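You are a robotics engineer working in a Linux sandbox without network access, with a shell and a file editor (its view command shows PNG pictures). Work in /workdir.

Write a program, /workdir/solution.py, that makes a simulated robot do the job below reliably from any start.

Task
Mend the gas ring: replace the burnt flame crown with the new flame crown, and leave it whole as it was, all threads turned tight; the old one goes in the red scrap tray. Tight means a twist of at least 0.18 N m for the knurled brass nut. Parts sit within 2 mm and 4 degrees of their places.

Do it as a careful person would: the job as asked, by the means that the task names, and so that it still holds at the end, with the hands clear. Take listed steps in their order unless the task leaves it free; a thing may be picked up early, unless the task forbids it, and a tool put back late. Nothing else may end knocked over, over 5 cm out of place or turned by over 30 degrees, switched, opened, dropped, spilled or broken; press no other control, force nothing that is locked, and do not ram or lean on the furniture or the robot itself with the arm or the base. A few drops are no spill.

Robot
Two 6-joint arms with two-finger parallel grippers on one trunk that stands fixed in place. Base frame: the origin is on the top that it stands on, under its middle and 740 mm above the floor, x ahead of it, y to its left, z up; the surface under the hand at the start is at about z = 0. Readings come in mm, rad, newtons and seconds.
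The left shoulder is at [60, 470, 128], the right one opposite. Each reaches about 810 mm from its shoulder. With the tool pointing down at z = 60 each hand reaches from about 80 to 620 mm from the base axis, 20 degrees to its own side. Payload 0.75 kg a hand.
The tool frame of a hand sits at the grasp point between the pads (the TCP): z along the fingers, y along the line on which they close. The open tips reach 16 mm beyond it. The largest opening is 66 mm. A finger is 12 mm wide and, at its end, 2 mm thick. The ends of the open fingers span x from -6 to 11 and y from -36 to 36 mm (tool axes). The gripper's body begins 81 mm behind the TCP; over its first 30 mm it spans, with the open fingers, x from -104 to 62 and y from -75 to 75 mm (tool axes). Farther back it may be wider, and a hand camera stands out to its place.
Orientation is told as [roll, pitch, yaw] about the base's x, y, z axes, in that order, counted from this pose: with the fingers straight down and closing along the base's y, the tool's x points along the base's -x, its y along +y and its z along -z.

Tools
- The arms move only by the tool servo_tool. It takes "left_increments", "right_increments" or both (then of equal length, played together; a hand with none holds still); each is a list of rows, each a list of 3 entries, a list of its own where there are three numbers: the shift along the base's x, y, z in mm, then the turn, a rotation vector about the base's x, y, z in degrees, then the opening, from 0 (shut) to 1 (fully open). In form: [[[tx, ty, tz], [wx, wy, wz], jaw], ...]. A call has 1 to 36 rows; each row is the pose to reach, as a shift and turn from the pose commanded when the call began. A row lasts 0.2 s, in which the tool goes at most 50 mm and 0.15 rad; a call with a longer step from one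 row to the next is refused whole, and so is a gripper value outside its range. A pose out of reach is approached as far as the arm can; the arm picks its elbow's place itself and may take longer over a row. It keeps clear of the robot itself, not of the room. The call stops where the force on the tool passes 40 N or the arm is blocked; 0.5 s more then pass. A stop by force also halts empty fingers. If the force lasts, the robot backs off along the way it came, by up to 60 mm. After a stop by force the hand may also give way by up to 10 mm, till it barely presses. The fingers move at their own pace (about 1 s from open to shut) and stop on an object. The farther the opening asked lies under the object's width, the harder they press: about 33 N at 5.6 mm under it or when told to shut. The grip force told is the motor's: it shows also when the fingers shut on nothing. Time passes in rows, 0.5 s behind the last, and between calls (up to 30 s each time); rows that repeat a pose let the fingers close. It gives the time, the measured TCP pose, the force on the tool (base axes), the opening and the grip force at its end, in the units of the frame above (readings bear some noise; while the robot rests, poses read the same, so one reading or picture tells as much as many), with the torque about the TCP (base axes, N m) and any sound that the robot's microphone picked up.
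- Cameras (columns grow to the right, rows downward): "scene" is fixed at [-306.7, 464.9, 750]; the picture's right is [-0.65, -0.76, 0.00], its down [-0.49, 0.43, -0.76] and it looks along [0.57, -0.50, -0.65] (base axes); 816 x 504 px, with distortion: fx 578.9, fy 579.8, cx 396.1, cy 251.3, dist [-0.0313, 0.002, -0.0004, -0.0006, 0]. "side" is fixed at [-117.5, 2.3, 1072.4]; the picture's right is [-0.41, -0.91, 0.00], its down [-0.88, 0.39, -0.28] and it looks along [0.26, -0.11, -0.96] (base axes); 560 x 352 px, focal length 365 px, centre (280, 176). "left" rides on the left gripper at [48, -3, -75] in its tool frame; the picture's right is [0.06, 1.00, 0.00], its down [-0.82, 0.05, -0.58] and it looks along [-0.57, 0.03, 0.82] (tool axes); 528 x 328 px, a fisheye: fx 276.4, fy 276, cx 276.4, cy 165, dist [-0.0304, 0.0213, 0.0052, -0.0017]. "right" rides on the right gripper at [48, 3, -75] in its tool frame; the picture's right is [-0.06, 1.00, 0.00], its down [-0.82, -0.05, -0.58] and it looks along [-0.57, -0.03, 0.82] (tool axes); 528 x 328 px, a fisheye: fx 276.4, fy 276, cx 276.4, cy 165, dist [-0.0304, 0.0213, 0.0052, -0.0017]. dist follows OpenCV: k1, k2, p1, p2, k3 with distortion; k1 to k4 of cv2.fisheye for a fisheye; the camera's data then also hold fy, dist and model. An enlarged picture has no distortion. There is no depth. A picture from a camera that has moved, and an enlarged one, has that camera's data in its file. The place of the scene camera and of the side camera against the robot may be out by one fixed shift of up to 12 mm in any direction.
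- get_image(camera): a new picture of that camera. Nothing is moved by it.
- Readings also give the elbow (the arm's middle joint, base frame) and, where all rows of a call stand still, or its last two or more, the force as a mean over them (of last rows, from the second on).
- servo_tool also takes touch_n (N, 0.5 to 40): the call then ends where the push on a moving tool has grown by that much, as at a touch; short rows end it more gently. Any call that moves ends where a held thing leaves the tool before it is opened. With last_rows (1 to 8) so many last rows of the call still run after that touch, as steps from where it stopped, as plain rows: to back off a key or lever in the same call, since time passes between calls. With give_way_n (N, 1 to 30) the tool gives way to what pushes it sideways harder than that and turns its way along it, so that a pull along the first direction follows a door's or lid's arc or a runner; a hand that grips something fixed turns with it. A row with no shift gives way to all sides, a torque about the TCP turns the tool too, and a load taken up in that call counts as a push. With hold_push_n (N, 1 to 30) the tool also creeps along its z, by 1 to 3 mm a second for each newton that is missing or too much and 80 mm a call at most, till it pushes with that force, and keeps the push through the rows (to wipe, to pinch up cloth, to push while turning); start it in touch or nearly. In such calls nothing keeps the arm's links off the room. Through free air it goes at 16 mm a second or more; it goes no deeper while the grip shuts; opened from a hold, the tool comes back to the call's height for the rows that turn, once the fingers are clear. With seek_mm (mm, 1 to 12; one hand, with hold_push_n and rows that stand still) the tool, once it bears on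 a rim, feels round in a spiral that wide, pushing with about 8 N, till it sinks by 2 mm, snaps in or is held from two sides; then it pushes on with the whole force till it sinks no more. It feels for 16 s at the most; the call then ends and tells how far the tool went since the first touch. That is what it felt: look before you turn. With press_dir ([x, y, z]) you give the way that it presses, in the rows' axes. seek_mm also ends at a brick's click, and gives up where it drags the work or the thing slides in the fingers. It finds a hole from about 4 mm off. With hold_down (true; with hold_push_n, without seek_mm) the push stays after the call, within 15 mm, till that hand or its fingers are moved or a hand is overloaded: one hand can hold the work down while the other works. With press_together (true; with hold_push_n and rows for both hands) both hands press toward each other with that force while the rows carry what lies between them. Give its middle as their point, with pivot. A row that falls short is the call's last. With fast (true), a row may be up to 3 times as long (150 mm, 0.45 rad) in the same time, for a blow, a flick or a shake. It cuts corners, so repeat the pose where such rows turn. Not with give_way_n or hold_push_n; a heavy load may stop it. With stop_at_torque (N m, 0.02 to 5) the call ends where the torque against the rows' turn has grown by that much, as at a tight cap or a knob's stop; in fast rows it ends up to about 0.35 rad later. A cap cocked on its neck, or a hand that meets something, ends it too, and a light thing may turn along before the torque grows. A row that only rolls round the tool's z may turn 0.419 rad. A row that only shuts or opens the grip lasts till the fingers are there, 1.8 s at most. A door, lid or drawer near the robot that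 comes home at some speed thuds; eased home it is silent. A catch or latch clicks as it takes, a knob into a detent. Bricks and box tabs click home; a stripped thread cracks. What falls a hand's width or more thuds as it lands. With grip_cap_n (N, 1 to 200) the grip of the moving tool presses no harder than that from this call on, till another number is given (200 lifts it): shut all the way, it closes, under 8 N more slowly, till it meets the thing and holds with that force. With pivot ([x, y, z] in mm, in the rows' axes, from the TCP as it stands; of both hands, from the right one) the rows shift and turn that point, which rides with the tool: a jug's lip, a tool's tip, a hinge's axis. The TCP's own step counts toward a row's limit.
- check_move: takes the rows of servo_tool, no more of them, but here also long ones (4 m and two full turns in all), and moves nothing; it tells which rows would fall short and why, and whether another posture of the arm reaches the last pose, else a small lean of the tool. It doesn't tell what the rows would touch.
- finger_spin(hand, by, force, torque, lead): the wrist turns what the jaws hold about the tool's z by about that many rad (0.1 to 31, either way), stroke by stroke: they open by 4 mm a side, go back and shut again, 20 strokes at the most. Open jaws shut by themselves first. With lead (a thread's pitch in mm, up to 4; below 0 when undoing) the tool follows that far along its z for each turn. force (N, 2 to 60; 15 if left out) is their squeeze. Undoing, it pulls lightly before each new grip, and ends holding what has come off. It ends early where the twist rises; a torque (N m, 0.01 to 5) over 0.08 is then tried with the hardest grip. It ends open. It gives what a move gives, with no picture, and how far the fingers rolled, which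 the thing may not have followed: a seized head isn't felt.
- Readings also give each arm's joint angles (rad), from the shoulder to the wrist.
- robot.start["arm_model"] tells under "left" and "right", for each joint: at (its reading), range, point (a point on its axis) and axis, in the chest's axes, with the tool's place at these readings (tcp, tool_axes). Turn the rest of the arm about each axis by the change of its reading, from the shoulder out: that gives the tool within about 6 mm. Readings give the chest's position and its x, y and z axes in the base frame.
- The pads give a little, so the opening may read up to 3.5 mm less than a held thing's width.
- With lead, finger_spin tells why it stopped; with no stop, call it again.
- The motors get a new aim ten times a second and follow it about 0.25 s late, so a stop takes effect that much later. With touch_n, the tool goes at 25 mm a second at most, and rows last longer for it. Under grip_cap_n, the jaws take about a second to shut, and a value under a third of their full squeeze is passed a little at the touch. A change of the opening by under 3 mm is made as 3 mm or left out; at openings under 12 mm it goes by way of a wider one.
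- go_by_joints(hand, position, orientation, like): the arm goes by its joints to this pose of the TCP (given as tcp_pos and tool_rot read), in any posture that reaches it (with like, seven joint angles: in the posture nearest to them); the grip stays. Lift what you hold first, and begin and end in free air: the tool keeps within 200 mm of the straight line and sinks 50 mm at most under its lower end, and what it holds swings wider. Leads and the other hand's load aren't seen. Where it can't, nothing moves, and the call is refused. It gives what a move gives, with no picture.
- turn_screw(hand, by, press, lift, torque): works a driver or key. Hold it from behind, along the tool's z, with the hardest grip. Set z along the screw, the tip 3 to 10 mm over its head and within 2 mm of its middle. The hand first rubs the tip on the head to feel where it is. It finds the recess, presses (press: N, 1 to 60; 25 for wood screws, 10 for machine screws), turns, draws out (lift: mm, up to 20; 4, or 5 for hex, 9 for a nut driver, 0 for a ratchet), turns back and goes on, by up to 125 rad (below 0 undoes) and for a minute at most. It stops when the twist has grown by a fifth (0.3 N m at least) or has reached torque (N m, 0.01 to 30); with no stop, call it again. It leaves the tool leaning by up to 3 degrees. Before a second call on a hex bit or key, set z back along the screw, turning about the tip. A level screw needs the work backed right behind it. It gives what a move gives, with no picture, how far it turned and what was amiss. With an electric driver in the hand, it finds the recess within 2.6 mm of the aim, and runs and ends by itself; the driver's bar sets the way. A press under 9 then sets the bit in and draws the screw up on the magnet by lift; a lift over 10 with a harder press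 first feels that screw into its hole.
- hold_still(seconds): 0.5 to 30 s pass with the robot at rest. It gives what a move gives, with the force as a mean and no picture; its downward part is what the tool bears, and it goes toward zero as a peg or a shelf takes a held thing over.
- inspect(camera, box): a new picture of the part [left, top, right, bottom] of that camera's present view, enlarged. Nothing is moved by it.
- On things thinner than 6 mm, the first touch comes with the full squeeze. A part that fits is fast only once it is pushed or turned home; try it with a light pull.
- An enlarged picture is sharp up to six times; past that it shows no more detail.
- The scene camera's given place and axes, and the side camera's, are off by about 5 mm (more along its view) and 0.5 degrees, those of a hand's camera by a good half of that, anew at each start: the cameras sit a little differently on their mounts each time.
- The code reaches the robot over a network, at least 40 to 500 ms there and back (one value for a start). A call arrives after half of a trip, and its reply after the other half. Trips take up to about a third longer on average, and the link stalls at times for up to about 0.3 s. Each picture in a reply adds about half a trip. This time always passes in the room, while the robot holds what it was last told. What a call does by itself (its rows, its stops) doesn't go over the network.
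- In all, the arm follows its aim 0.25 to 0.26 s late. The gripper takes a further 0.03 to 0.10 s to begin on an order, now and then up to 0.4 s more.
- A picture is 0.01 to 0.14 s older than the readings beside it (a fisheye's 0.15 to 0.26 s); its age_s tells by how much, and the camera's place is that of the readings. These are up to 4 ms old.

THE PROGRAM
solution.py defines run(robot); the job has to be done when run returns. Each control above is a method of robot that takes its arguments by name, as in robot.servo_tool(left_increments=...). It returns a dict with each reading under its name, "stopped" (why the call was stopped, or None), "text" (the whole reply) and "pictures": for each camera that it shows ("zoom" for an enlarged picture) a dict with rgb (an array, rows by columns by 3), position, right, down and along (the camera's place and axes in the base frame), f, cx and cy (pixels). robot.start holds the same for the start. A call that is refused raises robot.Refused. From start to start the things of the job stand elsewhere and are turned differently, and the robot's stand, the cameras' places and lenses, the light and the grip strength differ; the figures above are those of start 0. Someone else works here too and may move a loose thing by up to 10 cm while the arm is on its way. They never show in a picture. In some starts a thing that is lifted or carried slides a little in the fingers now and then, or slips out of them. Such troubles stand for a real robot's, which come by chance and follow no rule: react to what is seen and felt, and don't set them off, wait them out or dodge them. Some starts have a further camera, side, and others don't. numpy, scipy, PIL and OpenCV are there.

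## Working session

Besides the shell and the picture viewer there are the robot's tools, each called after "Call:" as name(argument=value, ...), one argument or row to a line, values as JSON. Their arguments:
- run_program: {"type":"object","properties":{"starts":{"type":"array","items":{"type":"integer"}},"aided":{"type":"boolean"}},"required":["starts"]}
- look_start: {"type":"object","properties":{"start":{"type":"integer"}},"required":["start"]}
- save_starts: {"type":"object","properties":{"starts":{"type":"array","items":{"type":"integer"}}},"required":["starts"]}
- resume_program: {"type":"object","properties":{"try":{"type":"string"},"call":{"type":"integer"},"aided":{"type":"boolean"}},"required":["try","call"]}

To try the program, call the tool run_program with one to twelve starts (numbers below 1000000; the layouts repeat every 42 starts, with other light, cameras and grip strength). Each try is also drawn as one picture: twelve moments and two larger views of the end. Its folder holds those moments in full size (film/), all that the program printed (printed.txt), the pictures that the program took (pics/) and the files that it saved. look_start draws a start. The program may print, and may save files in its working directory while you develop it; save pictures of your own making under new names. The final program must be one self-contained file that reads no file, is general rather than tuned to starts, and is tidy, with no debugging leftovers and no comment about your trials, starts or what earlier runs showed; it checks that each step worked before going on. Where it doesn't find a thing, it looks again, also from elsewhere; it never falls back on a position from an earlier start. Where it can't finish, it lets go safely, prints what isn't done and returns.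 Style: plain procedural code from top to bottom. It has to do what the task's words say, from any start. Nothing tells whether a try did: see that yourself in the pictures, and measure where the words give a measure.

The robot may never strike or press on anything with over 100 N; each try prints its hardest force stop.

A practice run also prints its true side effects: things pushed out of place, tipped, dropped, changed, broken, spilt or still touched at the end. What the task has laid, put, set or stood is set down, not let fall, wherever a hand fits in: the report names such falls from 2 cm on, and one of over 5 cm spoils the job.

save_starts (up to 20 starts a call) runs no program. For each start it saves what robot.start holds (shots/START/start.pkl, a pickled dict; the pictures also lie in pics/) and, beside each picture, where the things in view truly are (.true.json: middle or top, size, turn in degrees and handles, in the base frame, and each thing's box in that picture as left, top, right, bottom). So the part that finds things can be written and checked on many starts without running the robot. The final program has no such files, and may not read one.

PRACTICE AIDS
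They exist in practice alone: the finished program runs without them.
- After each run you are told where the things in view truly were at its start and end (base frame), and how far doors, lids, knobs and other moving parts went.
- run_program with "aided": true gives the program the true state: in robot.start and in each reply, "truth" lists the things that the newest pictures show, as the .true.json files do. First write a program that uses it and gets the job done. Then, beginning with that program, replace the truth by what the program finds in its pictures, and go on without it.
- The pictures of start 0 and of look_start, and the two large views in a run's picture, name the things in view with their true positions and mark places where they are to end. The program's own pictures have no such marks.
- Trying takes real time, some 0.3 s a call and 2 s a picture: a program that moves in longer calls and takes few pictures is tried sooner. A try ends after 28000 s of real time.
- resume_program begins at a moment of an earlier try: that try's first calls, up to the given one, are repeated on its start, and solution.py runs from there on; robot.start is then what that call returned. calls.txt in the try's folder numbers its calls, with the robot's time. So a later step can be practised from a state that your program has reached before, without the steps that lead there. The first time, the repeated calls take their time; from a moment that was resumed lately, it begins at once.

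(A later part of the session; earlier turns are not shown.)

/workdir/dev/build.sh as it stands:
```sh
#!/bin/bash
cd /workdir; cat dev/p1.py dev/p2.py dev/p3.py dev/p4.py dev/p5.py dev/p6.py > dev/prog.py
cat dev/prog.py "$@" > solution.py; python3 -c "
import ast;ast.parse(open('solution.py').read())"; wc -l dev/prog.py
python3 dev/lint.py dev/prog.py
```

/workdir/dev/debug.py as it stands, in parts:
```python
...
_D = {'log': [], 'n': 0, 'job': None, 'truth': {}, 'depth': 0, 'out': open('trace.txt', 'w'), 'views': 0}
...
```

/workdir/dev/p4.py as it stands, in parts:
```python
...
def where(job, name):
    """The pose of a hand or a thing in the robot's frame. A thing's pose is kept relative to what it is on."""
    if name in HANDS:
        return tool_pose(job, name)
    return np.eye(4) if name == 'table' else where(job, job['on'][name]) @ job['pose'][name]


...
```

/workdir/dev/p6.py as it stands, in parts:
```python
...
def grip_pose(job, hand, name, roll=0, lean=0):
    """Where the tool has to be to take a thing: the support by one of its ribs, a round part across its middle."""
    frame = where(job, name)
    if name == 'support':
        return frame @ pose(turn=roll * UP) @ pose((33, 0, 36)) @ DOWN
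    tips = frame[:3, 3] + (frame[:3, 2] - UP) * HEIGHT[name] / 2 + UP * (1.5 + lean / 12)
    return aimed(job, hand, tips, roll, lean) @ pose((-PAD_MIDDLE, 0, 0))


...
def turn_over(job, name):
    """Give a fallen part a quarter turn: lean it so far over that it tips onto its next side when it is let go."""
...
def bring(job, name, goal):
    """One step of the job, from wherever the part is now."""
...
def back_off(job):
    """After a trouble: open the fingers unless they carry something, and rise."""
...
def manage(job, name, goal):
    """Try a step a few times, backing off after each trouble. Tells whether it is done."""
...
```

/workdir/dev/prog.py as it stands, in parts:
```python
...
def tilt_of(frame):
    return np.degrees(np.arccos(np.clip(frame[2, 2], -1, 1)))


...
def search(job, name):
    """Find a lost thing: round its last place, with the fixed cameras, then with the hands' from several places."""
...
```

```bash
cd /workdir; cat dev/p4.py dev/p5.py
```

```text
# ---------------------------------------------------------------- moving the arms

HANDS = ('left', 'right')
DOWN = np.diag([-1.0, 1, -1, 1])
UP = np.array([0.0, 0, 1])
TIP = 16
HAND_LENGTH = 200
CARRY_HEIGHT = 135
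FULL_OPENING = 66
LANE = 335
ROLLS = np.arange(-150, 151, 15)


def require(condition, trouble):
    if not condition:
        raise RuntimeError(trouble)


def require_found(job, name, condition, trouble='is not where it was'):
    """As require(), and the thing counts as lost so that it is searched for."""
    if not condition:
        lose(job, name)
    require(condition, f'the {name} {trouble}')


def polar(job, hand, frame):
    """Distance (mm) and bearing (degrees) of a pose from the arm's upright axis."""
    x, y = frame[:2, 3] - job['shoulder'][hand][:2]
    return np.hypot(x, y), np.degrees(np.arctan2(y, x))


def tool_pose(job, hand):
    """The tool's reading, corrected by what the hand's camera has shown of its height and tilt."""
    frame = pose(job['reading'][hand + '_tcp_pos'])
    frame[:3, :3] = Rotation.from_euler('xyz', job['reading'][hand + '_tool_rot']).as_matrix()
    swing = pose(turn=(0, 0, polar(job, hand, frame)[1]))
    return moved(frame @ DOWN, carry(swing, job['trim'][hand]).ravel())


def where(job, name):
    """The pose of a hand or a thing in the robot's frame. A thing's pose is kept relative to what it is on."""
    if name in HANDS:
        return tool_pose(job, name)
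    return np.eye(4) if name == 'table' else where(job, job['on'][name]) @ job['pose'][name]


def note(job, name, body, frame):
    job['on'][name], job['pose'][name] = body, inv(where(job, body)) @ frame
    job['lost'].discard(name)


def lose(job, name):
    """Keep no more of a thing than the place on the table round which to look for it."""
    note(job, name, 'table', upright(where(job, name)))
    job['lost'].add(name)


def load(job, body):
    """What is on a thing or in a hand."""
    return [name for name in job['on'] if job['on'][name] == body]


def known(job, name):
    return name not in SHAPE or name not in job['lost'] and known(job, job['on'][name])


def servo(job, hand, steps, **stops):
    """Play a list of gap() steps, each counted from the present command, and let the arm come to rest."""
    rows = [[[float(x) for x in step[:3]], [float(x) for x in step[3:]], job['jaw'][hand]] for step in steps]
    job['reading'] = job['robot'].servo_tool(**{hand + '_increments': rows + rows[-1:] * 2}, **stops)
    job['roll axis'][hand] = carry(pose(turn=rows[-1][1]), job['roll axis'][hand])
    for name in load(job, hand):
        require_found(job, name, grips(job, hand, name), 'slipped out of the fingers')
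    require(stops or not job['reading']['stopped'], job['reading']['stopped'])


def grips(job, hand, name):
    return -4 < job['reading'][hand + '_width'] - WIDTH[name] < 3


def push(job, hand):
    """The upward force on the tool (N), with the joints' friction in it."""
    return job['reading'].get(hand + '_mean force', job['reading'][hand + '_wrist_force'])[2]


def set_jaw(job, hand, width):
    job['jaw'][hand] = min(width / FULL_OPENING, 1.0)
    servo(job, hand, np.zeros((1, 6)))


def glide(job, hand, target):
    """One straight move to the target, without winding the wrist up."""
    start = tool_pose(job, hand)
    bearings = [polar(job, hand, frame)[1] for frame in (start, target)]
    ends = [gap(DOWN, moved(frame, (0, 0, 0, 0, 0, -bearing))) for frame, bearing in zip((start, target), bearings)]
    shift, turn = np.linalg.norm((ends[1] - ends[0]).reshape(2, 3), axis=1)
    shares = [0]
    while shares[-1] < 1:
        distance = polar(job, hand, pose((ends[0] + shares[-1] * (ends[1] - ends[0]))[:3]))[0]
        shares.append(shares[-1] + 1 / max(shift / 25, (turn + np.degrees(shift / distance)) / 7.5, 1))
    path = [ends[0] + share / shares[-1] * (ends[1] - ends[0]) for share in shares]
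    path = [pose(p[:3], (0, 0, polar(job, hand, pose(p[:3]))[1])) @ pose(turn=p[3:]) @ DOWN for p in path]
    for k in range(0, len(path) - 1, 30):
        servo(job, hand, [gap(path[k], frame) for frame in path[k + 1:k + 31]])


def swing(job, hand, shift):
    """A small shift made by wrist and shoulder alone, which stick far less than waist and elbow."""
    tool = tool_pose(job, hand)
    arm = (tool[:3, 3] - job['shoulder'][hand]) * [1, 1, 0]
    lift = np.dot(shift, tool[:3, 2]) / tool[2, 2] * UP
    turn = np.cross(tool[:3, 2], shift - lift) / HAND_LENGTH + np.cross(arm, lift) / (arm @ arm)
    return np.r_[shift, np.degrees(turn)]


def settle(job, hand, target, within):
    """Take up the joints' give and friction till the tool reads within so many mm of the target."""
    for tries in range(24):
        error = gap(tool_pose(job, hand), target)
        allowed = within * max(tries / 10, 1)
        high = abs(error[2]) > allowed + 0.7
        require(abs(push(job, hand)) < 14, 'the hand met something')
        if np.abs(error[:3]).max() > allowed + 2.5 or np.linalg.norm(error[3:]) > 0.8 + allowed / 2:
            glide(job, hand, target)
        elif high or np.hypot(*error[:2]) > allowed:
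            servo(job, hand, [swing(job, hand, np.r_[error[:2], high * (error[2] + 0.5 * np.sign(error[2]))])])
        else:
            return
    require(False, 'the hand did not get to its place')


def travel(job, hand, target):
    """Rise, cross above the things on the table and in front of those at its back, and come down to the target."""
    start = tool_pose(job, hand)
    if start[2, 3] < CARRY_HEIGHT - 10:
        settle(job, hand, at_height(start, CARRY_HEIGHT), 5)
    start, above = (at_height(frame, max(frame[2, 3], CARRY_HEIGHT)) for frame in (start, target))
    for frame in (start, above):
        if frame[0, 3] > LANE and abs(above[1, 3] - start[1, 3]) > 100:
            glide(job, hand, moved(frame, (LANE - frame[0, 3], 0, 0)))
    glide(job, hand, above)
    settle(job, hand, target, 5)


def aimed(job, hand, point, roll=0, lean=0):
    """The tool with its fingertips at a point, rolled from the arm's own bearing and leaning away from its camera."""
    yaw = polar(job, hand, pose(point))[1] + roll
    return pose(point, (0, 0, yaw)) @ pose(turn=(0, -lean, 0)) @ DOWN @ pose((0, 0, -TIP))


def strain(job, hand, tool):
    """By how many mm the wrist would be too far out or too close in, at this pose or above it."""
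    wrist = carry(at_height(tool, CARRY_HEIGHT), (0, 0, -HAND_LENGTH)) - job['shoulder'][hand]
    return max(np.linalg.norm(wrist) - 580, 150 - np.hypot(*wrist[:2]), 0)


def roll_of(job, hand, tool):
    return (yaw_of(tool @ DOWN) - polar(job, hand, tool)[1] + 180) % 360 - 180


def effort(job, hand, tool):
    """How awkward a pose is for the arm; of two like poses, the one nearer to the present roll is easier."""
    roll, present = roll_of(job, hand, tool), roll_of(job, hand, tool_pose(job, hand))
    return abs(roll) + 0.3 * abs(roll - present) + 10 * strain(job, hand, tool)


def easiest(job, hand, tools):
    return min(tools, key=lambda tool: effort(job, hand, tool))


def park(job, hand):
    x, y, _ = job['shoulder'][hand]
    travel(job, hand, aimed(job, hand, (x + 200, y - 110 * np.sign(y), 250)))


def use(job, hand):
    """Get the other arm out of this one's way."""
    if job['busy'] not in (None, hand):
        park(job, job['busy'])
    job['busy'] = hand

# ---------------------------------------------------------------- looking

CLOSE_BOX = [176, 0, 376, 200]
CELL = 3
ASKEW = 14


def take_view(job, camera, box=None):
    robot = job['robot']
    reply = robot.inspect(camera=camera, box=box) if box else robot.get_image(camera=camera)
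    view = as_view(reply['pictures']['zoom' if box else camera])
    if camera in job['mount']:
        view['frame'] = tool_pose(job, camera) @ job['mount'][camera]
    return view


def fixed_views(job):
    return [take_view(job, camera) for camera in job['fixed cameras']]


def best_fit(results):
    return max(results, key=lambda result: result[1])


def find_mount(job, hand):
    """Work out where the camera sits on the hand from how it sees the fingers."""
    view = take_view(job, hand, [126, 0, 426, 300])
    view['frame'] = inv(tool_pose(job, hand)) @ view['frame']
    view['rgb'] = np.repeat(view['rgb'].max(2, keepdims=True), 3, 2)
    fingers, slack = finger_shape(job['reading'][hand + '_width']), [4, 4, 4, 0.3, 0.3, 0.3]
    frame, share, _ = best_fit(fit([view], fingers, np.eye(4), [], slack, (24, 12, 6, 4), pose((x, y, 2)))
                               for x in (-6, 0, 6) for y in (-3, 3))
    require(share > 0.6, f'the {hand} camera does not see its fingers')
    job['mount'][hand] = inv(frame) @ view['frame']


def over_seat(job, name):
    return job['pose'][name][2, 3] - SEAT[name]


def seated(job, name):
    """Whether a part lies in its place on the base; for the nut, anywhere along its thread."""
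    return (job['on'].get(name) == 'base' and np.hypot(*job['pose'][name][:2, 3]) < 2
            and tilt_of(job['pose'][name]) < 4 and -2 < over_seat(job, name) < 2 + THREAD * (name == 'nut'))


def fitted_parts(job, name):
    return [part for part in load(job, name) if seated(job, part)]


def whole_shape(job, name):
    """A thing with the parts that are seated on it."""
    return joined(SHAPE[name], *[placed(SHAPE[part], job['pose'][part]) for part in fitted_parts(job, name)])


def surroundings(job, name=None):
    """The fingers and all known things, but for this one and its fitted parts, as (shape, pose) pairs."""
    things = [other for other in job['on'] if known(job, other) and other not in [name] + fitted_parts(job, name)]
    return ([(finger_shape(job['reading'][hand + '_width']), tool_pose(job, hand)) for hand in HANDS]
            + [(SHAPE[other], where(job, other)) for other in things])


def trim_arm(job, hand, frame):
    """A thing that stands flat on the table shows the arm's error. Returns its corrected pose."""
    before = tool_pose(job, hand)
    tilt = np.degrees(np.cross(frame[:3, 2], UP))
    rise = -(moved(before, np.r_[0, 0, 0, tilt]) @ inv(before) @ frame)[2, 3]
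    job['trim'][hand] += carry(pose(turn=(0, 0, -polar(job, hand, before)[1])), [(0, 0, rise), tilt])
    return tool_pose(job, hand) @ inv(before) @ frame


def turns(name):
    """The turns in which a thing looks different."""
    return np.arange(0, REPEAT[name], 5) - REPEAT[name] // 10 * 5


def locate(job, views, name, places, radius):
    """The best fit of a thing that lies, perhaps askew, within radius of one of these places."""
    shape, others = whole_shape(job, name), surroundings(job, name)
    starts = [start for place in places for start in likeliest(sweep(views[0], shape, place, radius, turns(name)), 2)]
    return best_fit(fit(views, shape, start, others, [5, 5, 5, 8, 8, 5], (16, 10, 6, 4))
                    for start in places[:1] + starts)


def follow(job, views, name, rises):
    """Measure a part near its last place, also so many mm higher or lower. Tells whether it was seen."""
    guess = where(job, name)
    result = fit(views, SHAPE[name], guess, surroundings(job, name), [2, 2, 2, 2, 2, 2])
    if result[1] < 0.55:
        result = best_fit([result, locate(job, views, name, [moved(guess, rise * UP) for rise in rises], 12)])
    if result[1] > 0.3:
        note(job, name, job['on'][name], result[0])
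    return result[1] > 0.3


def see_part(job, views, name):
    """Measure how a part lies on the base or in the tray."""
    body, others = job['on'][name], surroundings(job, name)
    require_found(job, name, follow(job, views, name, (0, -3, 3)))
    if seated(job, name):
        x, y, z = job['pose'][name][:3, 3]
        place, slack = ((0, 0, z), [0.1, 0.1, 3]) if name == 'nut' else ((x, y, SEAT[name]), [1, 1, 0.01])
        guess = where(job, body) @ pose(place, (0, 0, yaw_of(job['pose'][name])))
        note(job, name, body, fit(views, SHAPE[name], guess, others, slack + [0.01, 0.01, 2], (12, 6, 4))[0])


def see_body(job, hand, views, name, radius):
    """Measure where a thing on the table stands, and with that the arm's own error."""
    shape, guess, others = whole_shape(job, name), where(job, name), surroundings(job, name)
    tilt = 0.1 if name == 'tray' else 3
    slack, reaches = [10, 10, 10, tilt, tilt, 5], (20, 10, 6, 4)
    best = fit(views, shape, guess, others, slack, reaches)
    for span in (radius, 15):
        if best[1] < 0.7:
            starts = likeliest(sweep(views[0], shape, best[0] if best[1] > 0.4 else guess, span, range(-10, 11, 5)), 3)
            best = best_fit([best] + [fit(views, shape, start, others, slack, reaches) for start in starts])
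    frame, share, _ = best
    require_found(job, name, share > 0.45)
    note(job, name, 'table', trim_arm(job, hand, frame) if tilt_of(frame) < ASKEW else frame)


def observe(job, hand, name=None, radius=30):
    """Look with a hand's camera at what the hand holds, and at a thing that is within radius of its last place."""
    views = [take_view(job, hand), take_view(job, hand, CLOSE_BOX)]
    for held in load(job, hand):
        follow(job, views, held, (0, -4, -8, -12))
    if name:
        body = name if job['on'][name] == 'table' else job['on'][name]
        see_body(job, hand, views, body, radius)
        for view in views:
            view['frame'] = tool_pose(job, hand) @ job['mount'][hand]
        if name != body:
            see_part(job, views, name)
    return views


def paint_seen(view, points):
    """The paint that the picture shows at each point, judged against the green of the table; -1 out of sight."""
    tints = tint(view['rgb'])
    green = np.minimum(-tints[..., 1], tints[..., 2])
    tints += tint(PAINT[TABLE]) - np.median(tints[green > np.percentile(green, 80)], 0)
    seen = cv2.remap(tints, project(view, points).astype(np.float32), None, cv2.INTER_LINEAR, borderValue=[np.nan] * 3)
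    distance = np.linalg.norm(seen[..., None, :] - tint(PAINT[:FINGER]), axis=-1)
    return np.where(np.isnan(seen[..., 0]), -1, distance.argmin(-1))


def blobs(view, name):
    """The likeliest places for a thing: patches of its paint and size with bare table round them."""
    grid = np.dstack(np.meshgrid(np.arange(-30, 660, CELL), np.arange(-630, 630, CELL), 40 if name == 'base' else 10))
    paint = paint_seen(view, grid)
    ticks = np.arange(-(2 * RADIUS[name] // CELL), 2 * RADIUS[name] // CELL + 1) * CELL
    radius = np.hypot(*np.meshgrid(ticks, ticks)) / RADIUS[name]
    score = np.ones(paint.shape, np.float32)
    for wanted, zone in ((COLOUR[name], np.clip(4.4 - 4 * radius, 0, 1)), (TABLE, abs(radius - 1.6) < 0.3)):
        score *= cv2.filter2D(np.float32(paint == wanted), -1, zone / zone.sum(), borderType=cv2.BORDER_CONSTANT)
    peaks = (score >= cv2.dilate(score, np.ones((9, 9)))) & (score > 0.02)
    return likeliest(zip(score[peaks], map(pose, grid[peaks] * [1, 1, 0])), 4, 1.5 * RADIUS[name])


def postures(name, place):
    """The ways in which a thing can lie at a place on the table: flat, and the nut also on its side."""
    side = pose((-HEIGHT['nut'] / 2, 0, WIDTH['nut'] / 2), (0, 90, 0))
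    return [place] + [place @ pose(turn=heading * UP) @ side for heading in range(0, 180, 20) if name == 'nut']


def note_found(job, name, frame):
    """Note a thing that has turned up, with what it lies on."""
    note(job, name, 'table', upright(frame) if tilt_of(frame) < ASKEW else frame)
    for body, floor in (('base', 20), ('tray', -20)) if name in SEAT else ():
        if np.hypot(*gap(where(job, body), frame)[:2]) < RADIUS[body] - 18 and frame[2, 3] > floor:
            note(job, name, body, frame)


def spot(job, camera, name):
    """Look for a thing on all the table that a camera sees, and check its shape in enlarged pictures."""
    view, shape, others = take_view(job, camera), whole_shape(job, name), surroundings(job, name)
    size = np.array(view['rgb'].shape[1::-1])
    for place in blobs(view, name):
        guess = place @ pose(turn=yaw_of(job['pose'].get(name, place)) * UP)
        pixels = project(view, carry(guess, RADIUS[name] * np.r_[np.eye(3), -np.eye(3)]))
        side = int(np.clip(1.6 * np.ptp(pixels, axis=0).max(), 120, size.min()))
        corner = np.clip(pixels.mean(0) - side / 2, 0, size - side).astype(int)
        zoom = take_view(job, camera, np.r_[corner, corner + side].tolist())
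        starts = [start for posture in postures(name, guess)
                  for start in likeliest(sweep(zoom, shape, posture, 10 + RADIUS[name] / 3, turns(name)), 4)]
        frame, share, count = best_fit(fit([zoom], shape, start, others, [10, 10, 8, 3, 3, 5])
                                       for start in [guess] + starts)
        if share > 0.5 and count > (300 if name == 'base' else 40):
            return note_found(job, name, frame)


def spot_near(job, name):
    """Look from above for a thing round its last place, where it may also lie on top of another."""
    place = where(job, name)
    hand = min(HANDS, key=lambda side: polar(job, side, place)[0])
    use(job, hand)
    tools = [at_height(aimed(job, hand, place[:3, 3], roll) @ pose((60, 0, 0)), CARRY_HEIGHT + 30) for roll in ROLLS]
    travel(job, hand, easiest(job, hand, tools))
    places = postures(name, place) + [upright(place, height) for height in range(11, 80, 11) if name in SEAT]
    frame, share, _ = locate(job, observe(job, hand), name, places, 110)
    if share > 0.45:
        note_found(job, name, frame)
        observe(job, hand, name)


def search(job, name):
    """Find a lost thing: round its last place, with the fixed cameras, then with the hands' from several places."""
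    if name in job['pose'] and not known(job, name):
        spot_near(job, name)
    for camera in job['fixed cameras']:
        if not known(job, name):
            use(job, None)
            spot(job, camera, name)
    for x, y, roll in [(x, y, roll) for roll in (0, 120, -120) for x, y in ((260, 360), (200, 150), (420, 400))]:
        for hand, side in zip(HANDS, (1, -1)):
            if not known(job, name):
                use(job, hand)
                travel(job, hand, aimed(job, hand, (x, side * y, 250), side * roll))
                spot(job, hand, name)
    require(known(job, name), f'the {name} is nowhere to be seen')
```

```bash
cd /workdir; cat dev/p1.py dev/p2.py dev/p3.py; cat dev/debug.py
```

```text
import cv2
import numpy as np
from scipy.spatial.transform import Rotation

# ---------------------------------------------------------------- poses

def pose(position=(0, 0, 0), turn=(0, 0, 0)):
    """A 4 x 4 pose from a position (mm) and a rotation vector (degrees)."""
    result = np.eye(4)
    result[:3, :3] = Rotation.from_rotvec(turn, degrees=True).as_matrix()
    result[:3, 3] = position
    return result


def inv(frame):
    return np.linalg.inv(frame)


def carry(frame, points):
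    """Points given in a frame, told in that frame's parent."""
    return np.asarray(points, float) @ frame[:3, :3].T + frame[:3, 3]


def gap(start, end):
    """Shift (mm) and turn (degrees) from one pose to another, in the parent's axes."""
    turn = Rotation.from_matrix(end[:3, :3] @ start[:3, :3].T).as_rotvec(degrees=True)
    return np.r_[end[:3, 3] - start[:3, 3], turn]


def moved(frame, step):
    """The pose that lies one gap() away from frame."""
    result = pose(turn=step[3:] if len(step) > 3 else (0, 0, 0)) @ frame
    result[:3, 3] = frame[:3, 3] + step[:3]
    return result


def at_height(frame, height):
    return moved(frame, (0, 0, height - frame[2, 3]))


def yaw_of(frame):
    return np.degrees(np.arctan2(frame[1, 0], frame[0, 0]))


def tilt_of(frame):
    return np.degrees(np.arccos(np.clip(frame[2, 2], -1, 1)))


def upright(frame, height=0):
    """The level pose at a height straight under or over this one."""
    return pose((*frame[:2, 3], height), (0, 0, yaw_of(frame)))


def unit(vectors):
    return vectors / (np.linalg.norm(vectors, axis=-1, keepdims=True) + 1e-12)

# ---------------------------------------------------------------- shapes

TABLE, BLUE, IRON, BRASS, ENAMEL, STEEL, RED, FINGER, SOOT, RUST = range(10)
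PAINT = np.array([[105, 120, 85], [70, 105, 130], [55, 48, 44], [165, 108, 30], [190, 162, 125],
                  [150, 135, 115], [180, 70, 60], [27, 32, 20], [24, 12, 6], [55, 35, 20]], np.float32)


def skin(rings, paint):
    """The surface through a closed run of closed rings of points: its quads and its sharp edges."""
    a = np.asarray(rings, float)
    b, d = np.roll(a, -1, 1), np.roll(a, -1, 0)
    c = np.roll(b, -1, 0)
    area = np.cross(c - a, d - b)
    normal = unit(area) * np.sign(np.sum(area * a))
    edges = np.concatenate([np.stack([a, b, normal, np.roll(normal, 1, 0)], 2),
                            np.stack([a, d, normal, np.roll(normal, 1, 1)], 2)]).reshape(-1, 4, 3)
    edges = edges[(np.linalg.norm(np.cross(edges[:, 2], edges[:, 3]), axis=1) > 0.02)
                  & (np.linalg.norm(edges[:, 0] - edges[:, 1], axis=1) > 0.01)]
    real = np.linalg.norm(area, axis=2) > 1e-6
    return {'quads': np.stack([a, b, c, d], 2)[real], 'normals': normal[real],
            'paint': np.full(real.sum(), paint), 'edges': edges}


def lathe(profile, paint, sides=32, frame=np.eye(4)):
    """A turned part from its (radius, height) outline."""
    angle = np.arange(sides) * 2 * np.pi / sides
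    return skin([carry(frame, np.c_[r * np.cos(angle), r * np.sin(angle), np.full(sides, z)])
                 for r, z in profile], paint)


def ribs(outline, width, paint, angles):
    """Upright plates with a (radius, height) outline, one at each angle round the axis."""
    outline = np.array(outline, float)
    middle = np.broadcast_to(outline.mean(0), outline.shape)
    rings = [np.c_[ring[:, 0], np.full(len(ring), side * width / 2), ring[:, 1]]
             for ring, side in ((middle, -1), (outline, -1), (outline, 1), (middle, 1))]
    return joined(*[skin(carry(pose(turn=(0, 0, angle)), rings), paint) for angle in angles])


def joined(*shapes):
    return {key: np.concatenate([shape[key] for shape in shapes]) for key in shapes[0]}


def placed(shape, frame):
    spin = frame[:3, :3].T
    return {'quads': carry(frame, shape['quads']), 'normals': shape['normals'] @ spin, 'paint': shape['paint'],
            'edges': np.concatenate([carry(frame, shape['edges'][:, :2]), shape['edges'][:, 2:] @ spin], 1)}


def base_shape():
    """The casting, with its origin on the table under the stud and x along the gas pipe."""
    between, pipe = QUARTERS + 45, pose((0, 0, 26.6), (0, 90, 0))
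    rim = [(66.2, 42), (81.5, 42), (83.3, 60.7), (81.9, 62.1), (77.5, 62.1), (76, 60), (76, 56), (66.2, 56)]
    return joined(
        lathe(rim, BLUE, 36),
        ribs([(26, 27.3), (76, 27.3), (76, 40.2), (26, 40.2)], 9.9, BLUE, between),
        ribs([(94.8, 0), (111.8, 0), (83.9, 49.7), (72.4, 49.7)], 17.4, BLUE, between),
        lathe([(0, 20), (29.7, 20), (31.9, 36), (31.9, 46), (20.5, 46), (20.5, 51), (19, 54), (0, 54)], IRON),
        lathe([(0, 50), (3, 50), (3, 69), (0, 69)], IRON, 16),
        lathe([(0, 69), (3, 69), (3, 80), (2.1, 81), (0, 81)], STEEL, 16),
        lathe([(0, 20), (11.4, 20), (9.4, 90), (14.3, 112), (14.3, 122), (0, 122)], IRON, 16, pipe),
        lathe([(0, 122), (8, 122), (8, 148), (4, 148), (4, 166), (0, 166)], BRASS, 12, pipe),
        ribs([(136, 42), (140, 42), (140, 53), (136, 53)], 29, BRASS, [0]))


def support_shape():
    return joined(lathe([(66.2, 0), (75, 0), (75, 7.5), (74.5, 8), (66.7, 8), (66.2, 7.5)], IRON, 36),
                  ribs([(21.1, 28.4), (60.4, 22.2), (60.4, 38), (21.1, 38)], 5.7, IRON, QUARTERS),
                  ribs([(64.2, 8), (73.6, 8), (73.6, 34), (69.6, 38), (60.4, 38), (60.4, 22.2)], 5.7, IRON, QUARTERS))


def crown_shape(paint, tooth_paint):
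    shape = joined(lathe([(21.6, 0), (28, 0), (28, 8.9), (21.6, 8.9)], paint),
                   ribs([(21.6, 8.9), (28, 8.9), (28, 14), (21.6, 14)], 4.3, paint, np.arange(24) * 15))
    shape['paint'][shape['quads'][..., 2].min(1) > 13] = tooth_paint
    return shape


def tray_shape():
    angle = np.radians(QUARTERS[:, None] + [0, 30, 60, 90]).ravel()
    corners = np.repeat([(55, 40), (-55, 40), (-55, -40), (55, -40)], 4, 0)
    return skin([np.c_[scale * (corners + r * np.c_[np.cos(angle), np.sin(angle)]), np.full(16, z)]
                 for scale, r, z in ((0, 0, 0), (1, 10, 0), (1, 10, 25), (1, 7.7, 25), (1, 7.7, 4), (0, 0, 4))], RED)


def finger_shape(width):
    """Both fingers in the tool frame. Only the edges that reach the tips are kept for fitting."""
    sections = [(16, 2, 2, 1, 1), (16, -2.6, 7.5, -0.1, 1.5), (-25, -17.4, 15.5, 4.1, 20.1),
                (-25.1, -21, 21, 2, 42), (-60, -21, 21, 2, 42), (-60, 0, 0, 22, 22)]
    rings = np.array([[(x0, y0, z), (x1, y0, z), (x1, y1, z), (x0, y1, z)] for z, x0, x1, y0, y1 in sections])
    shape = joined(*[skin((rings + [0.4, width / 2, 0]) * [1, side, 1], FINGER) for side in (-1, 1)])
    shape['edges'] = shape['edges'][shape['edges'][:, :2, 2].max(1) > 0]
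    return shape


QUARTERS = np.arange(4) * 90
SHAPE = {'base': base_shape(), 'old crown': crown_shape(SOOT, RUST), 'new crown': crown_shape(BRASS, BRASS),
         'cap': lathe([(3.6, 0), (30, 0), (30, 7.2), (28.2, 9), (3.6, 9)], ENAMEL),
         'nut': lathe([(3.3, 0), (12.5, 0), (12.4, 13), (3.3, 13)], BRASS),
         'support': support_shape(), 'tray': tray_shape()}
SEAT = {'old crown': 46, 'new crown': 46, 'cap': 60, 'nut': 69, 'support': 56}
WIDTH = {'old crown': 56, 'new crown': 56, 'cap': 60, 'nut': 25.5, 'support': 5.7}
HEIGHT = {'base': 81, 'tray': 25, 'old crown': 14, 'new crown': 14, 'cap': 9, 'nut': 13, 'support': 38}
RADIUS = {'base': 112, 'tray': 78, 'old crown': 28, 'new crown': 28, 'cap': 30, 'nut': 13, 'support': 75}
COLOUR = {'base': BLUE, 'tray': RED, 'old crown': IRON, 'new crown': BRASS, 'cap': ENAMEL, 'nut': BRASS,
          'support': IRON}
REPEAT = {'base': 360, 'tray': 180, 'old crown': 15, 'new crown': 15, 'cap': 5, 'nut': 5, 'support': 90}
THREAD = 6

# ---------------------------------------------------------------- fitting shapes to pictures

def as_view(picture):
    """A picture with its camera: pose, focal lengths, centre, and the lens as a table of ideal and bent radii."""
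    frame = pose(picture['position'])
    frame[:3, :3] = Rotation.from_matrix(np.c_[picture['right'], picture['down'], picture['along']]).as_matrix()
    fisheye = picture.get('model') == 'fisheye'
    ideal = np.tan(np.linspace(1e-6, 1.5, 500))
    bent = np.arctan(ideal) if fisheye else ideal
    bent = bent * np.polyval(np.r_[1, picture.get('dist', [])[:4 if fisheye else 2]][::-1], bent ** 2)
    return {'frame': frame, 'ideal': ideal, 'bent': bent,
            'f': np.array([picture['f'], picture.get('fy', picture['f'])]),
            'centre': np.array([picture['cx'], picture['cy']]) - 0.5,
            'rgb': cv2.GaussianBlur(picture['rgb'].astype(np.float32), (0, 0), 0.7)}


def project(view, points):
    local = carry(inv(view['frame']), points)
    flat = local[..., :2] / np.maximum(local[..., 2:], 1)
    radius = np.linalg.norm(flat, axis=-1, keepdims=True)
    return view['centre'] + view['f'] * flat * np.interp(radius, view['ideal'], view['bent'] / view['ideal'])


def rays(view, pixels):
    flat = (np.asarray(pixels, float) - view['centre']) / view['f']
    radius = np.linalg.norm(flat, axis=-1, keepdims=True)
    ahead = np.interp(radius, view['bent'], view['bent'] / view['ideal'])
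    return unit(np.concatenate([flat, ahead], -1) @ view['frame'][:3, :3].T)


def tint(rgb):
    """Brightness and two colour ratios, as logarithms: their differences don't depend on the light."""
    r, g, b = np.moveaxis(np.log(rgb + 12), -1, 0)
    return np.stack([0.08 * (r + g + b), 1.3 * (r - g), g - b], -1)


def first_hits(view, scene, pixels):
    """Distance to, and paint of, what each pixel shows of the scene's (shape, pose) pairs."""
    eye = view['frame'][:3, 3]
    quads = np.concatenate([carry(frame, shape['quads']) for shape, frame in scene]) - eye
    normals = np.concatenate([shape['normals'] @ frame[:3, :3].T for shape, frame in scene])
    paint = np.concatenate([shape['paint'] for shape, _ in scene])
    offset = np.sum(normals * quads.mean(1), 1)
    front = offset < -1e-6
    quads, normals, paint, offset = quads[front], normals[front], paint[front], offset[front]
    walls = np.cross(quads, np.roll(quads, -1, 1))
    walls *= np.sign(np.sum(walls.sum(1) * quads.mean(1), 1))[:, None, None]
    sight = rays(view, pixels)
    inside = np.ones((len(quads), len(sight)), bool)
    for k in range(4):
        inside &= walls[:, k].astype(np.float32) @ sight.T.astype(np.float32) >= -1e-4
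    face, ray = np.nonzero(inside)
    depth = offset[face] / np.minimum(np.sum(normals[face] * sight[ray], 1), -1e-9)
    order = np.argsort(-depth)
    distance, seen = np.full(len(sight), np.inf), np.full(len(sight), TABLE)
    distance[ray[order]], seen[ray[order]] = depth[order], paint[face[order]]
    return distance, seen


def outline(view, shape, frame, others, spacing=6):
    """Visible edge points of a shape, with their normals in the picture and the paint on either side."""
    edges = shape['edges']
    toward = carry(inv(frame), view['frame'][:3, 3]) - edges[:, 0]
    front = np.sum(edges[:, 2:] * toward[:, None], 2) > 0
    crease = front.all(1) & (np.sum(edges[:, 2] * edges[:, 3], 1) < 0.3)
    edges = edges[(front[:, 0] != front[:, 1]) | crease]
    along = np.diff(project(view, carry(frame, edges[:, :2])), axis=1)[:, 0]
    run = np.r_[0, np.cumsum(np.minimum(np.linalg.norm(along, axis=1), 600))]
    index, share = np.divmod(np.interp(np.arange(1, run[-1], spacing), run, np.arange(len(run))), 1)
    index = index.astype(int)
    points = edges[index, 0] + share[:, None] * (edges[index, 1] - edges[index, 0])
    normals = unit(along[index])[:, ::-1] * [1, -1]
    pixels = project(view, carry(frame, points))
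    keep = np.all((pixels > 4) & (pixels < np.array(view['rgb'].shape[1::-1]) - 5), 1)
    points, normals, pixels = points[keep], normals[keep], pixels[keep]
    probes = np.concatenate([pixels + k * normals for k in (0, -2, 2)])
    distance, paint = (x.reshape(3, -1) for x in first_hits(view, [(shape, frame)] + others, probes))
    keep = distance[0] > np.linalg.norm(carry(frame, points) - view['frame'][:3, 3], axis=1) - 0.3
    if shape['paint'][0] != FINGER:
        keep &= np.all(paint != FINGER, 0)
    return points[keep], normals[keep], paint[1:, keep]


def edge_candidates(view, pixels, normals, paint, reach):
    """Places along each normal where the picture has an edge, and how well each suits the expected paint."""
    steps = np.arange(-reach - 3, reach + 4)
    lines = pixels[:, None] + steps[:, None] * normals[:, None]
    sideways = normals[:, None, ::-1] * [1, -1]
    colour = np.mean([cv2.remap(view['rgb'], (lines + k * sideways).astype(np.float32), None, cv2.INTER_LINEAR,
                                borderMode=cv2.BORDER_REPLICATE) for k in (-1.5, 0, 1.5)], 0)
    slope = np.linalg.norm(colour[:, 3:-1] - colour[:, 1:-3], axis=2)
    before, here, after = slope[:, :-2], slope[:, 1:-1], slope[:, 2:]
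    peak = (here > before) & (here >= after)
    places = steps[3:-3] + np.clip(0.5 * (after - before) / (2 * here - before - after + 1e-6), -0.5, 0.5)
    tints = tint(colour)
    change = tints[:, 5:-1] - tints[:, 1:-5]
    wanted = tint(PAINT[paint[1]]) - tint(PAINT[paint[0]])
    suits = np.einsum('nkc,nc->nk', change, wanted) / (np.sum(wanted ** 2, 1)[:, None] + 1e-9)
    suits = np.clip(suits / 0.4 - 0.15, 0, 1) * np.clip(np.einsum('nkc,nc->nk', unit(change), unit(wanted)) / 0.7, 0, 1)
    suits[paint[0] == paint[1]] = 0.35
    return places, peak * suits * np.clip((here - 2.5) / 6, 0, 1)


def fit(views, shape, guess, others, slack, reaches=(16, 7, 4), start=None):
    """Fit a shape's edges to the views. slack: how far (mm, degrees) each of the six axes may be off the guess.

    Returns the pose, the share of the outline that was found, and the number of outline points."""
    frame = guess if start is None else start
    slack = np.array(slack, float)
    for reach in reaches:
        found = []
        for view in views:
            points, normals, paint = outline(view, shape, frame, others)
            if len(points):
                pixels = project(view, carry(frame, points))
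                slopes = [np.sum((project(view, carry(moved(frame, 0.01 * axis), points)) - pixels) * normals, 1) / 0.01
                          for axis in np.eye(6)]
                places, merit = edge_candidates(view, pixels, normals, paint, reach)
                found.append((np.transpose(slopes), places, merit, paint[0] != paint[1]))
        if not found:
            return guess, 0.0, 0
        slopes, places, merit, telling = (np.concatenate(column) for column in zip(*found))
        step = np.zeros(6)
        for width in np.geomspace(reach / 2, max(reach / 8, 0.8), 12):
            weight = merit * np.exp(-0.5 * ((places - (slopes @ step)[:, None]) / width) ** 2)
            total = weight.sum(1) + 1e-9
            aim = (weight * places).sum(1) / total
            trust = total / (total + 0.3) / (1 + width) ** 2
            step = np.linalg.solve((slopes.T * trust) @ slopes + np.diag(slack ** -2),
                                   (slopes.T * trust) @ aim - gap(guess, frame) * slack ** -2)
        frame = moved(frame, step)
    return frame, float(np.sum(total[telling] > 0.25) / max(telling.sum(), 60)), int(telling.sum())


def on_plane(view, pixels, height):
    """Where the pixels' rays meet a level plane."""
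    sight, eye = rays(view, pixels), view['frame'][:3, 3]
    return eye + sight * (height - eye[2]) / np.minimum(sight[..., 2:], -1e-3)


def sweep(view, shape, guess, radius, yaws):
    """Slide a shape's outline over the picture, up to radius and at these turns: (score, pose) where it suits."""
    corners = carry(guess, shape['quads']).reshape(-1, 3)
    height = np.percentile(corners[:, 2], 60)
    size = np.linalg.norm(corners[:, :2] - guess[:2, 3], axis=1).max()
    cell = max(size / 60, radius / 110, 0.7)
    span = int(radius / cell)
    half = span + int(2 * size / cell)
    ticks = np.arange(-half, half + 1) * cell
    plane = np.dstack([*np.meshgrid(ticks + guess[0, 3], ticks + guess[1, 3]), np.full((len(ticks),) * 2, height)])
    level = cv2.remap(view['rgb'], project(view, plane).astype(np.float32), None, cv2.INTER_LINEAR,
                      borderMode=cv2.BORDER_REPLICATE)
    slopes = np.dstack(np.gradient(cv2.GaussianBlur(tint(level), (0, 0), 1.2), axis=(1, 0)))
    best = []
    for yaw in yaws:
        frame = guess @ pose(turn=(0, 0, yaw))
        points, normals, paint = outline(view, shape, frame, [], 3)
        pixels = project(view, carry(frame, points))
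        places = on_plane(view, pixels, height)
        across = unit(on_plane(view, pixels + normals[:, ::-1] * [1, -1], height) - places)[:, 1::-1] * [1, -1]
        cells = np.rint((places[:, :2] - guess[:2, 3]) / cell).astype(int) + half - span
        wanted = tint(PAINT[paint[1]]) - tint(PAINT[paint[0]])
        usable = np.flatnonzero((paint[0] != paint[1]) & np.all((cells >= 0) & (cells <= 2 * (half - span)), 1))
        score = np.zeros((2 * span + 1,) * 2, np.float32)
        usable = usable[::len(usable) // 200 + 1]
        for k in usable:
            kernel = np.outer(across[k], wanted[k]).ravel() * 6 / (wanted[k] @ wanted[k])
            window = slopes[cells[k, 1]:cells[k, 1] + len(score), cells[k, 0]:cells[k, 0] + len(score)]
            score += np.clip(cv2.transform(window, kernel[None]), -0.3, 1) / len(usable)
        rows, columns = np.nonzero((score >= cv2.dilate(score, np.ones((7, 7)))) & (score > 0.6 * score.max()))
        best += [(value, moved(frame, ((c - span) * cell, (r - span) * cell, 0)))
                 for value, r, c in sorted(zip(score[rows, columns], rows, columns))[-3:]]
    return best


def likeliest(scored, count, apart=0):
    """The best few of the (score, pose) pairs that lie so many mm apart."""
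    frames = []
    for _, frame in sorted(scored, key=lambda pair: -pair[0]):
        if all(np.linalg.norm(gap(frame, other)[:3]) >= apart for other in frames):
            frames.append(frame)
    return frames[:count]


# ======== debug wrapper
import pickle, traceback, copy, time
np.set_printoptions(precision=2, suppress=True, linewidth=200)
_NAMES = {'pan support': 'support', 'new flame crown': 'new crown', 'burnt flame crown': 'old crown', 'enamel burner cap': 'cap',
          'knurled brass nut': 'nut', 'red scrap tray': 'tray', 'cast iron gas ring': 'ring', 'leaflet': 'leaflet'}
_D = {'log': [], 'n': 0, 'job': None, 'truth': {}, 'depth': 0, 'out': open('trace.txt', 'w'), 'views': 0}
def _say(*a): print('%4d' % _D['n'], ' ' * _D['depth'], *a, file=_D['out'], flush=True)
def _state(job): return copy.deepcopy({k: v for k, v in job.items() if k not in ('robot', 'reading', 'bare')})
def _note(r):
    for t in r.get('truth') or []:
        if t['name'] in _NAMES and 'centre' in t:
            v = (t['centre'][:2], t['foot_top_z'], t['yaw'], t['tilt'])
            if _D['truth'].get(_NAMES[t['name']]) != v: _say('   TRUE', _NAMES[t['name']], v)
            _D['truth'][_NAMES[t['name']]] = v
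class _Spy:
    def __init__(s, robot): s._r = robot; s.start = robot.start; s.Refused = robot.Refused
    def __getattr__(s, k):
        def f(**a):
            r = getattr(s._r, k)(**a); _D['n'] += 1; _note(r)
            _D['log'].append(('call', _D['n'], k, a, {x: y for x, y in r.items() if x not in ('pictures', 'truth')}))
            if r.get('stopped'): _say('STOPPED', k, r['stopped'])
            for l in r['text'].split('\n'):
                if 'sound' in l.lower() or 'heard' in l.lower(): _say('SOUND', l[:200])
            if k == 'finger_spin': _say('SPIN', a, [l for l in r['text'].split('\n') if not l.startswith(('left_', 'right_', 'chest'))])
            for p in (r.get('pictures') or {}).values():
                q = dict(p); q['rgb'] = cv2.imencode('.jpg', p['rgb'], [cv2.IMWRITE_JPEG_QUALITY, 97, cv2.IMWRITE_JPEG_SAMPLING_FACTOR, 0x111111])[1]; _D['pic'] = q
            return r
        return f
def _short(x):
    if isinstance(x, np.ndarray): return str(np.round(x[:3, 3] if x.shape == (4, 4) else x, 1)) if x.size <= 16 else '..'
    if isinstance(x, (list, tuple)): return '[' + ','.join(_short(y) for y in x[:14]) + ']'
    return '' if isinstance(x, dict) else ('%.2f' % x if isinstance(x, float) else str(x))
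def _trace(name):
    if name not in globals(): return
    inner = globals()[name]
    def outer(*a, **k):
        _say(name, *[_short(x) for x in a]); _D['depth'] += 1
        _D['log'].append(('enter', _D['n'], name, [_short(x) for x in a], _state(_D['job'])))
        try: r = inner(*a, **k)
        except Exception as x:
            if name == 'bring': _say('TROUBLE', x)
            raise
        finally: _D['depth'] -= 1
        if r is not None and name != 'observe': _say('=', name, _short(r))
        return r
    globals()[name] = outer
_take_view = take_view
def take_view(job, camera, box=None):
    v = _take_view(job, camera, box); v['id'] = _D['n']
    _D['log'].append(('view', _D['n'], camera, _D['pic'], v['frame'].copy(), _state(job), dict(_D['truth']),
                      {h: (tool_pose(job, h), job['reading'][h + '_width']) for h in ('left', 'right')}))
    return v
def _which(shape):
    for k, s in SHAPE.items():
        if s is shape: return k
    return 'fingers' if shape['paint'][0] == FINGER else '+' + _D['whole']
_whole_shape = whole_shape
def whole_shape(job, name): _D['whole'] = name; return _whole_shape(job, name)
_fit = fit
def fit(views, shape, guess, others, *a, **k):
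    r = _fit(views, shape, guess, others, *a, **k); w = _which(shape); up = pose((0, 0, 70 if w == '+base' else 0))
    _say('  fit', w, 'q %.2f n %d' % r[1:3], 'at', (r[0] @ up)[:3, 3], 'yaw %.1f' % yaw_of(r[0]), 'moved', gap(guess @ up, r[0] @ up))
    _D['log'].append(('fit', _D['n'], w, [v.get('id') for v in views], guess, r, [(_which(s), f, s['quads'][..., 1].max() * 2 - 84) for s, f in others], _state(_D['job'])))
    return r
_trim_arm = trim_arm
def trim_arm(job, hand, *a):
    r = _trim_arm(job, hand, *a); _say('  trim', job['trim'][hand].ravel()[2:5]); return r
_see_part = see_part
def see_part(job, views, name):
    _see_part(job, views, name); P = job['pose'][name]; _say('  part', name, P[:3, 3], 'tilt %.1f yaw %.1f' % (tilt_of(P), yaw_of(P)), seated(job, name), _D['truth'].get(name))
_settle = settle
def settle(job, hand, target, within, *a, **k):
    n = _D['n']; r = _settle(job, hand, target, within, *a, **k)
    _say('settle', _short(target), within, 'calls', _D['n'] - n, 'left', gap(tool_pose(job, hand), target), 'F', np.array(job['reading'][hand + '_wrist_force']))
    return r
_set_jaw = set_jaw
def set_jaw(job, hand, width, *a, **k):
    t = tool_pose(job, hand); r = _set_jaw(job, hand, width, *a, **k)
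    _say('jaw', width, '->', job['reading'][hand + '_width'], job['reading'][hand + '_grasp_force'], 'shift', gap(t, tool_pose(job, hand))); return r
for _n in 'park find_mount observe reach_round sink let_go set_down put_on free_spot unscrew screw_on lift turn_over spot spot_near choose_roll clear_hands bring back_off tighten wrench twist_steps'.split(): _trace(_n)
_mend = mend
def mend(job):
    _D['job'] = job; _note(job['reading'])
    if SEED_TRUTH:
        for k, n in (('base', 'support'), ('new crown', 'new crown'), ('tray', 'tray')):
            if n in _D['truth']: note(job, k, 'table', pose(_D['truth'][n][0] + [0], (0, 0, _D['truth'][n][2])))
    return (globals().get('script') or _mend)(job)
_run = run
def run(robot):
    _D['log'].append(('start', 0, {x: y for x, y in robot.start.items() if x != 'pictures'}))
    try: _run(_Spy(robot))
    except Exception: print(traceback.format_exc().strip().split('\n')[-1]); _say(traceback.format_exc())
    finally: pickle.dump(_D['log'], open('log.pkl', 'wb')); print('calls', _D['n'], 'cpu %.0f' % time.process_time())
SEED_TRUTH = False
```

```bash
cd /workdir; ls runs | tail -32; ls runs/023_start26; cat runs/023_start26/printed.txt; tail -30 runs/028_start8/trace.txt | cut -c1-220
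```

```text
018_start14
018_start15
018_start17
018_start19
018_start2
018_start26
018_start4
018_start7
018_start8
019_start0
019_start1
019_start15
019_start16
020_start0
021_start0
022_start1
022_start14
022_start19
022_start2
022_start20
022_start8
023_start1
023_start14
023_start20
023_start26
024_start26
025_start26
026_start26
027_start0
027_start8
028_start0
028_start8
calls.txt
film
film.png
log.pkl
pics
printed.txt
solution.py
trace.txt
Bringing the nut to the table: the nut slipped out of the fingers.
Bringing the nut to the table: stopped in row 6 (left hand): the held thing left the tool; the commanded pose is now the measured one.
Bringing the nut to the table: the nut slipped out of the fingers.
Bringing the new crown to the base: the new crown is not where it was.
Bringing the nut to the base: the nut is not where it was.
Bringing the nut to the base: the nut is not where it was.
Bringing the nut to the base: the nut is not where it was.
Bringing the nut to the base: the nut is not where it was.
Bringing the nut to the base: the nut is not where it was.
Bringing the nut to the base: the nut is not where it was.
Not done: bringing the nut to the base.
Not done: bringing the support to the base.
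calls 658 cpu 46
    mend(job)
    ~~~~^^^^^
  File "solution.py", line 1248, in mend
    return (globals().get('script') or _mend)(job)
           ~~~~~~~~~~~~~~~~~~~~~~~~~~~~~~~~~~^^^^^
  File "solution.py", line 1259, in script
    turn_over(job, 'nut'); print('turned', _D['truth']['nut'], round(tilt_of(where(job, 'nut'))))
    ~~~~~~~~~^^^^^^^^^^^^
  File "solution.py", line 1200, in outer
    try: r = inner(*a, **k)
             ~~~~~^^^^^^^^^
  File "solution.py", line 917, in turn_over
    reach_round(job, hand, name, 0 if abs(tilt_of(where(job, name)) - 90) < 30 else -30)
    ~~~~~~~~~~~^^^^^^^^^^^^^^^^^^^^^^^^^^^^^^^^^^^^^^^^^^^^^^^^^^^^^^^^^^^^^^^^^^^^^^^^^
  File "solution.py", line 1200, in outer
    try: r = inner(*a, **k)
             ~~~~~^^^^^^^^^
  File "solution.py", line 812, in reach_round
    settle(job, hand, grip_pose(job, hand, name, *way), 0.7)
    ~~~~~~^^^^^^^^^^^^^^^^^^^^^^^^^^^^^^^^^^^^^^^^^^^^^^^^^^
  File "solution.py", line 1234, in settle
    n = _D['n']; r = _settle(job, hand, target, within, *a, **k)
                     ~~~~~~~^^^^^^^^^^^^^^^^^^^^^^^^^^^^^^^^^^^^
  File "solution.py", line 471, in settle
    require(abs(push(job, hand)) < 14, 'the hand met something')
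    ~~~~~~~^^^^^^^^^^^^^^^^^^^^^^^^^^^^^^^^^^^^^^^^^^^^^^^^^^^^^
  File "solution.py", line 365, in require
    raise RuntimeError(trouble)
RuntimeError: the hand met something
```

```bash
cd /workdir; grep -v "  fit " runs/028_start8/trace.txt | grep -n "" | sed -n '/turn_over/,/Traceback/p' | cut -c1-230 | head -60
```

```text
246: 243  turn_over  nut
247: 243   reach_round  right nut -30
248: 245    choose_roll  right nut -30 [,]
249: 245    = choose_roll 30
250: 246    settle [ 312.3 -230.8  135. ] 5 calls 1 left [-2.   -1.5   1.79  0.05 -0.03  0.17] F [ 0.8 -0.6 -2.5]
251: 249    settle [ 312.6 -221.8  135. ] 5 calls 2 left [-1.2  -2.67  2.09 -0.1  -0.75 -0.56] F [1.8 1.4 1.1]
252: 249    observe  right nut 110
253: 251       trim [-0.36  0.33  2.42]
254: 251    choose_roll  right nut -30 [,]
255: 251    = choose_roll 30
256: 252    settle [ 311.1 -220.   135. ] 5 calls 0 left [ 0.26  0.67 -0.64 -0.08  0.23 -0.11] F [ 0.7  0.3 -0.4]
257: 252    observe  right nut 30
258: 254       trim [0.69 1.03 1.72]
259: 259    settle [ 311.  -218.1   37.9] 2 calls 5 left [ 0.12  0.48  2.27 -0.2   0.34  0.03] F [ 2.8  2.3 -1.7]
260: 259    observe  right nut
261: 261       trim [ 3.56  2.21 -0.49]
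262: 263    settle [ 310.8 -219.    25.9] 1 calls 2 left [-0.52 -0.51 -0.41 -0.21  0.24 -0.09] F [-1.7 -3.5  0.2]
263: 267  Traceback (most recent call last):
274:    turn_over(job, 'nut'); print('turned', _D['truth']['nut'], round(tilt_of(where(job, 'nut'))))
275:    ~~~~~~~~~^^^^^^^^^^^^
276:  File "solution.py", line 1200, in outer
277:    try: r = inner(*a, **k)
278:             ~~~~~^^^^^^^^^
279:  File "solution.py", line 917, in turn_over
280:    reach_round(job, hand, name, 0 if abs(tilt_of(where(job, name)) - 90) < 30 else -30)
281:    ~~~~~~~~~~~^^^^^^^^^^^^^^^^^^^^^^^^^^^^^^^^^^^^^^^^^^^^^^^^^^^^^^^^^^^^^^^^^^^^^^^^^
282:  File "solution.py", line 1200, in outer
283:    try: r = inner(*a, **k)
284:             ~~~~~^^^^^^^^^
285:  File "solution.py", line 812, in reach_round
286:    settle(job, hand, grip_pose(job, hand, name, *way), 0.7)
287:    ~~~~~~^^^^^^^^^^^^^^^^^^^^^^^^^^^^^^^^^^^^^^^^^^^^^^^^^^
288:  File "solution.py", line 1234, in settle
289:    n = _D['n']; r = _settle(job, hand, target, within, *a, **k)
290:                     ~~~~~~~^^^^^^^^^^^^^^^^^^^^^^^^^^^^^^^^^^^^
291:  File "solution.py", line 471, in settle
292:    require(abs(push(job, hand)) < 14, 'the hand met something')
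293:    ~~~~~~~^^^^^^^^^^^^^^^^^^^^^^^^^^^^^^^^^^^^^^^^^^^^^^^^^^^^^
294:  File "solution.py", line 365, in require
295:    raise RuntimeError(trouble)
296:RuntimeError: the hand met something
297:
```

```bash
cd /workdir; export OPENBLAS_NUM_THREADS=1; python3 dev/steps.py runs/028_start8 right 259 268 | cut -c1-220; ls runs/028_start8/film
```

```text
259 1.2 3 cmd [ -0.2   0.3   3.8   0.5  -0.4  -0.0] mov [ -0.3  -0.2   1.0   0.1  -0.0  -0.1] F [  2.8   2.3  -1.7] 66.1
262 1.4 3 cmd [ -0.1  -0.4 -12.6  -2.6   1.1  -0.0] mov [ -1.3  -2.5  -5.9  -2.0   0.4   0.2] F [ -1.7  -3.4  -0.7] 38.8
263 1.1 3 cmd [  1.2   2.1  -6.7  -0.6   0.7  -0.2] mov [  1.7   2.6  -6.3  -0.4   0.4  -0.2] F [ -1.7  -3.5   0.2] 38.8
264 1.2 3 cmd [ -0.5  -0.5  -9.4  -0.2   0.2  -0.1] mov [  0.3   1.4  -8.0   0.2   0.1   0.2] F [ -0.1  -0.9   0.8] 38.8
265 1.2 3 cmd [ -0.8  -1.9  -6.4  -0.4   0.1  -0.3] mov [  0.0  -0.1  -2.6  -0.1  -0.1  -0.3] F [  1.7   1.6   8.1] 38.8
266 1.1 3 cmd [ -0.8  -1.8  -3.8  -0.2   0.2   0.1] mov [  0.0   0.0  -0.1   0.0   0.0   0.0] F [  2.3   3.9  13.9] 38.8
267 1.2 3 cmd [ -0.8  -1.8  -3.7  -0.2   0.2   0.1] mov [ -0.1   0.2   0.0  -0.1  -0.2   0.4] F [  2.3   5.2  18.4] 38.8
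00_0s.png
01_20s.png
02_37s.png
03_60s.png
04_82s.png
05_106s.png
06_126s.png
07_158s.png
08_201s.png
09_255s.png
10_299s.png
11_337s.png
```

View /workdir/runs/028_start8/film.png

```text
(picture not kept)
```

```bash
cd /workdir; sed -i 's|UP \* (1.5 + lean / 12)|UP * (1.5 + abs(lean) / 12)|' dev/p6.py; cat > dev/s.py <<'EOF'

def script(job):
    print(manage(job, 'support', 'table'), manage(job, 'nut', 'table'))
    for k in range(2):
        for a in range(2):
            try:
                search(job, 'nut'); turn_over(job, 'nut'); break
            except RuntimeError as x: print(x); back_off(job)
        print('turned', _D['truth']['nut'], round(tilt_of(where(job, 'nut'))))
    try: bring(job, 'nut', 'base')
    except RuntimeError as x: print(x)
    print(_D['truth']['nut'])
EOF
dev/build.sh dev/debug.py dev/s.py
```

```text
1160 dev/prog.py
unused: ['run'] long lines: []
```

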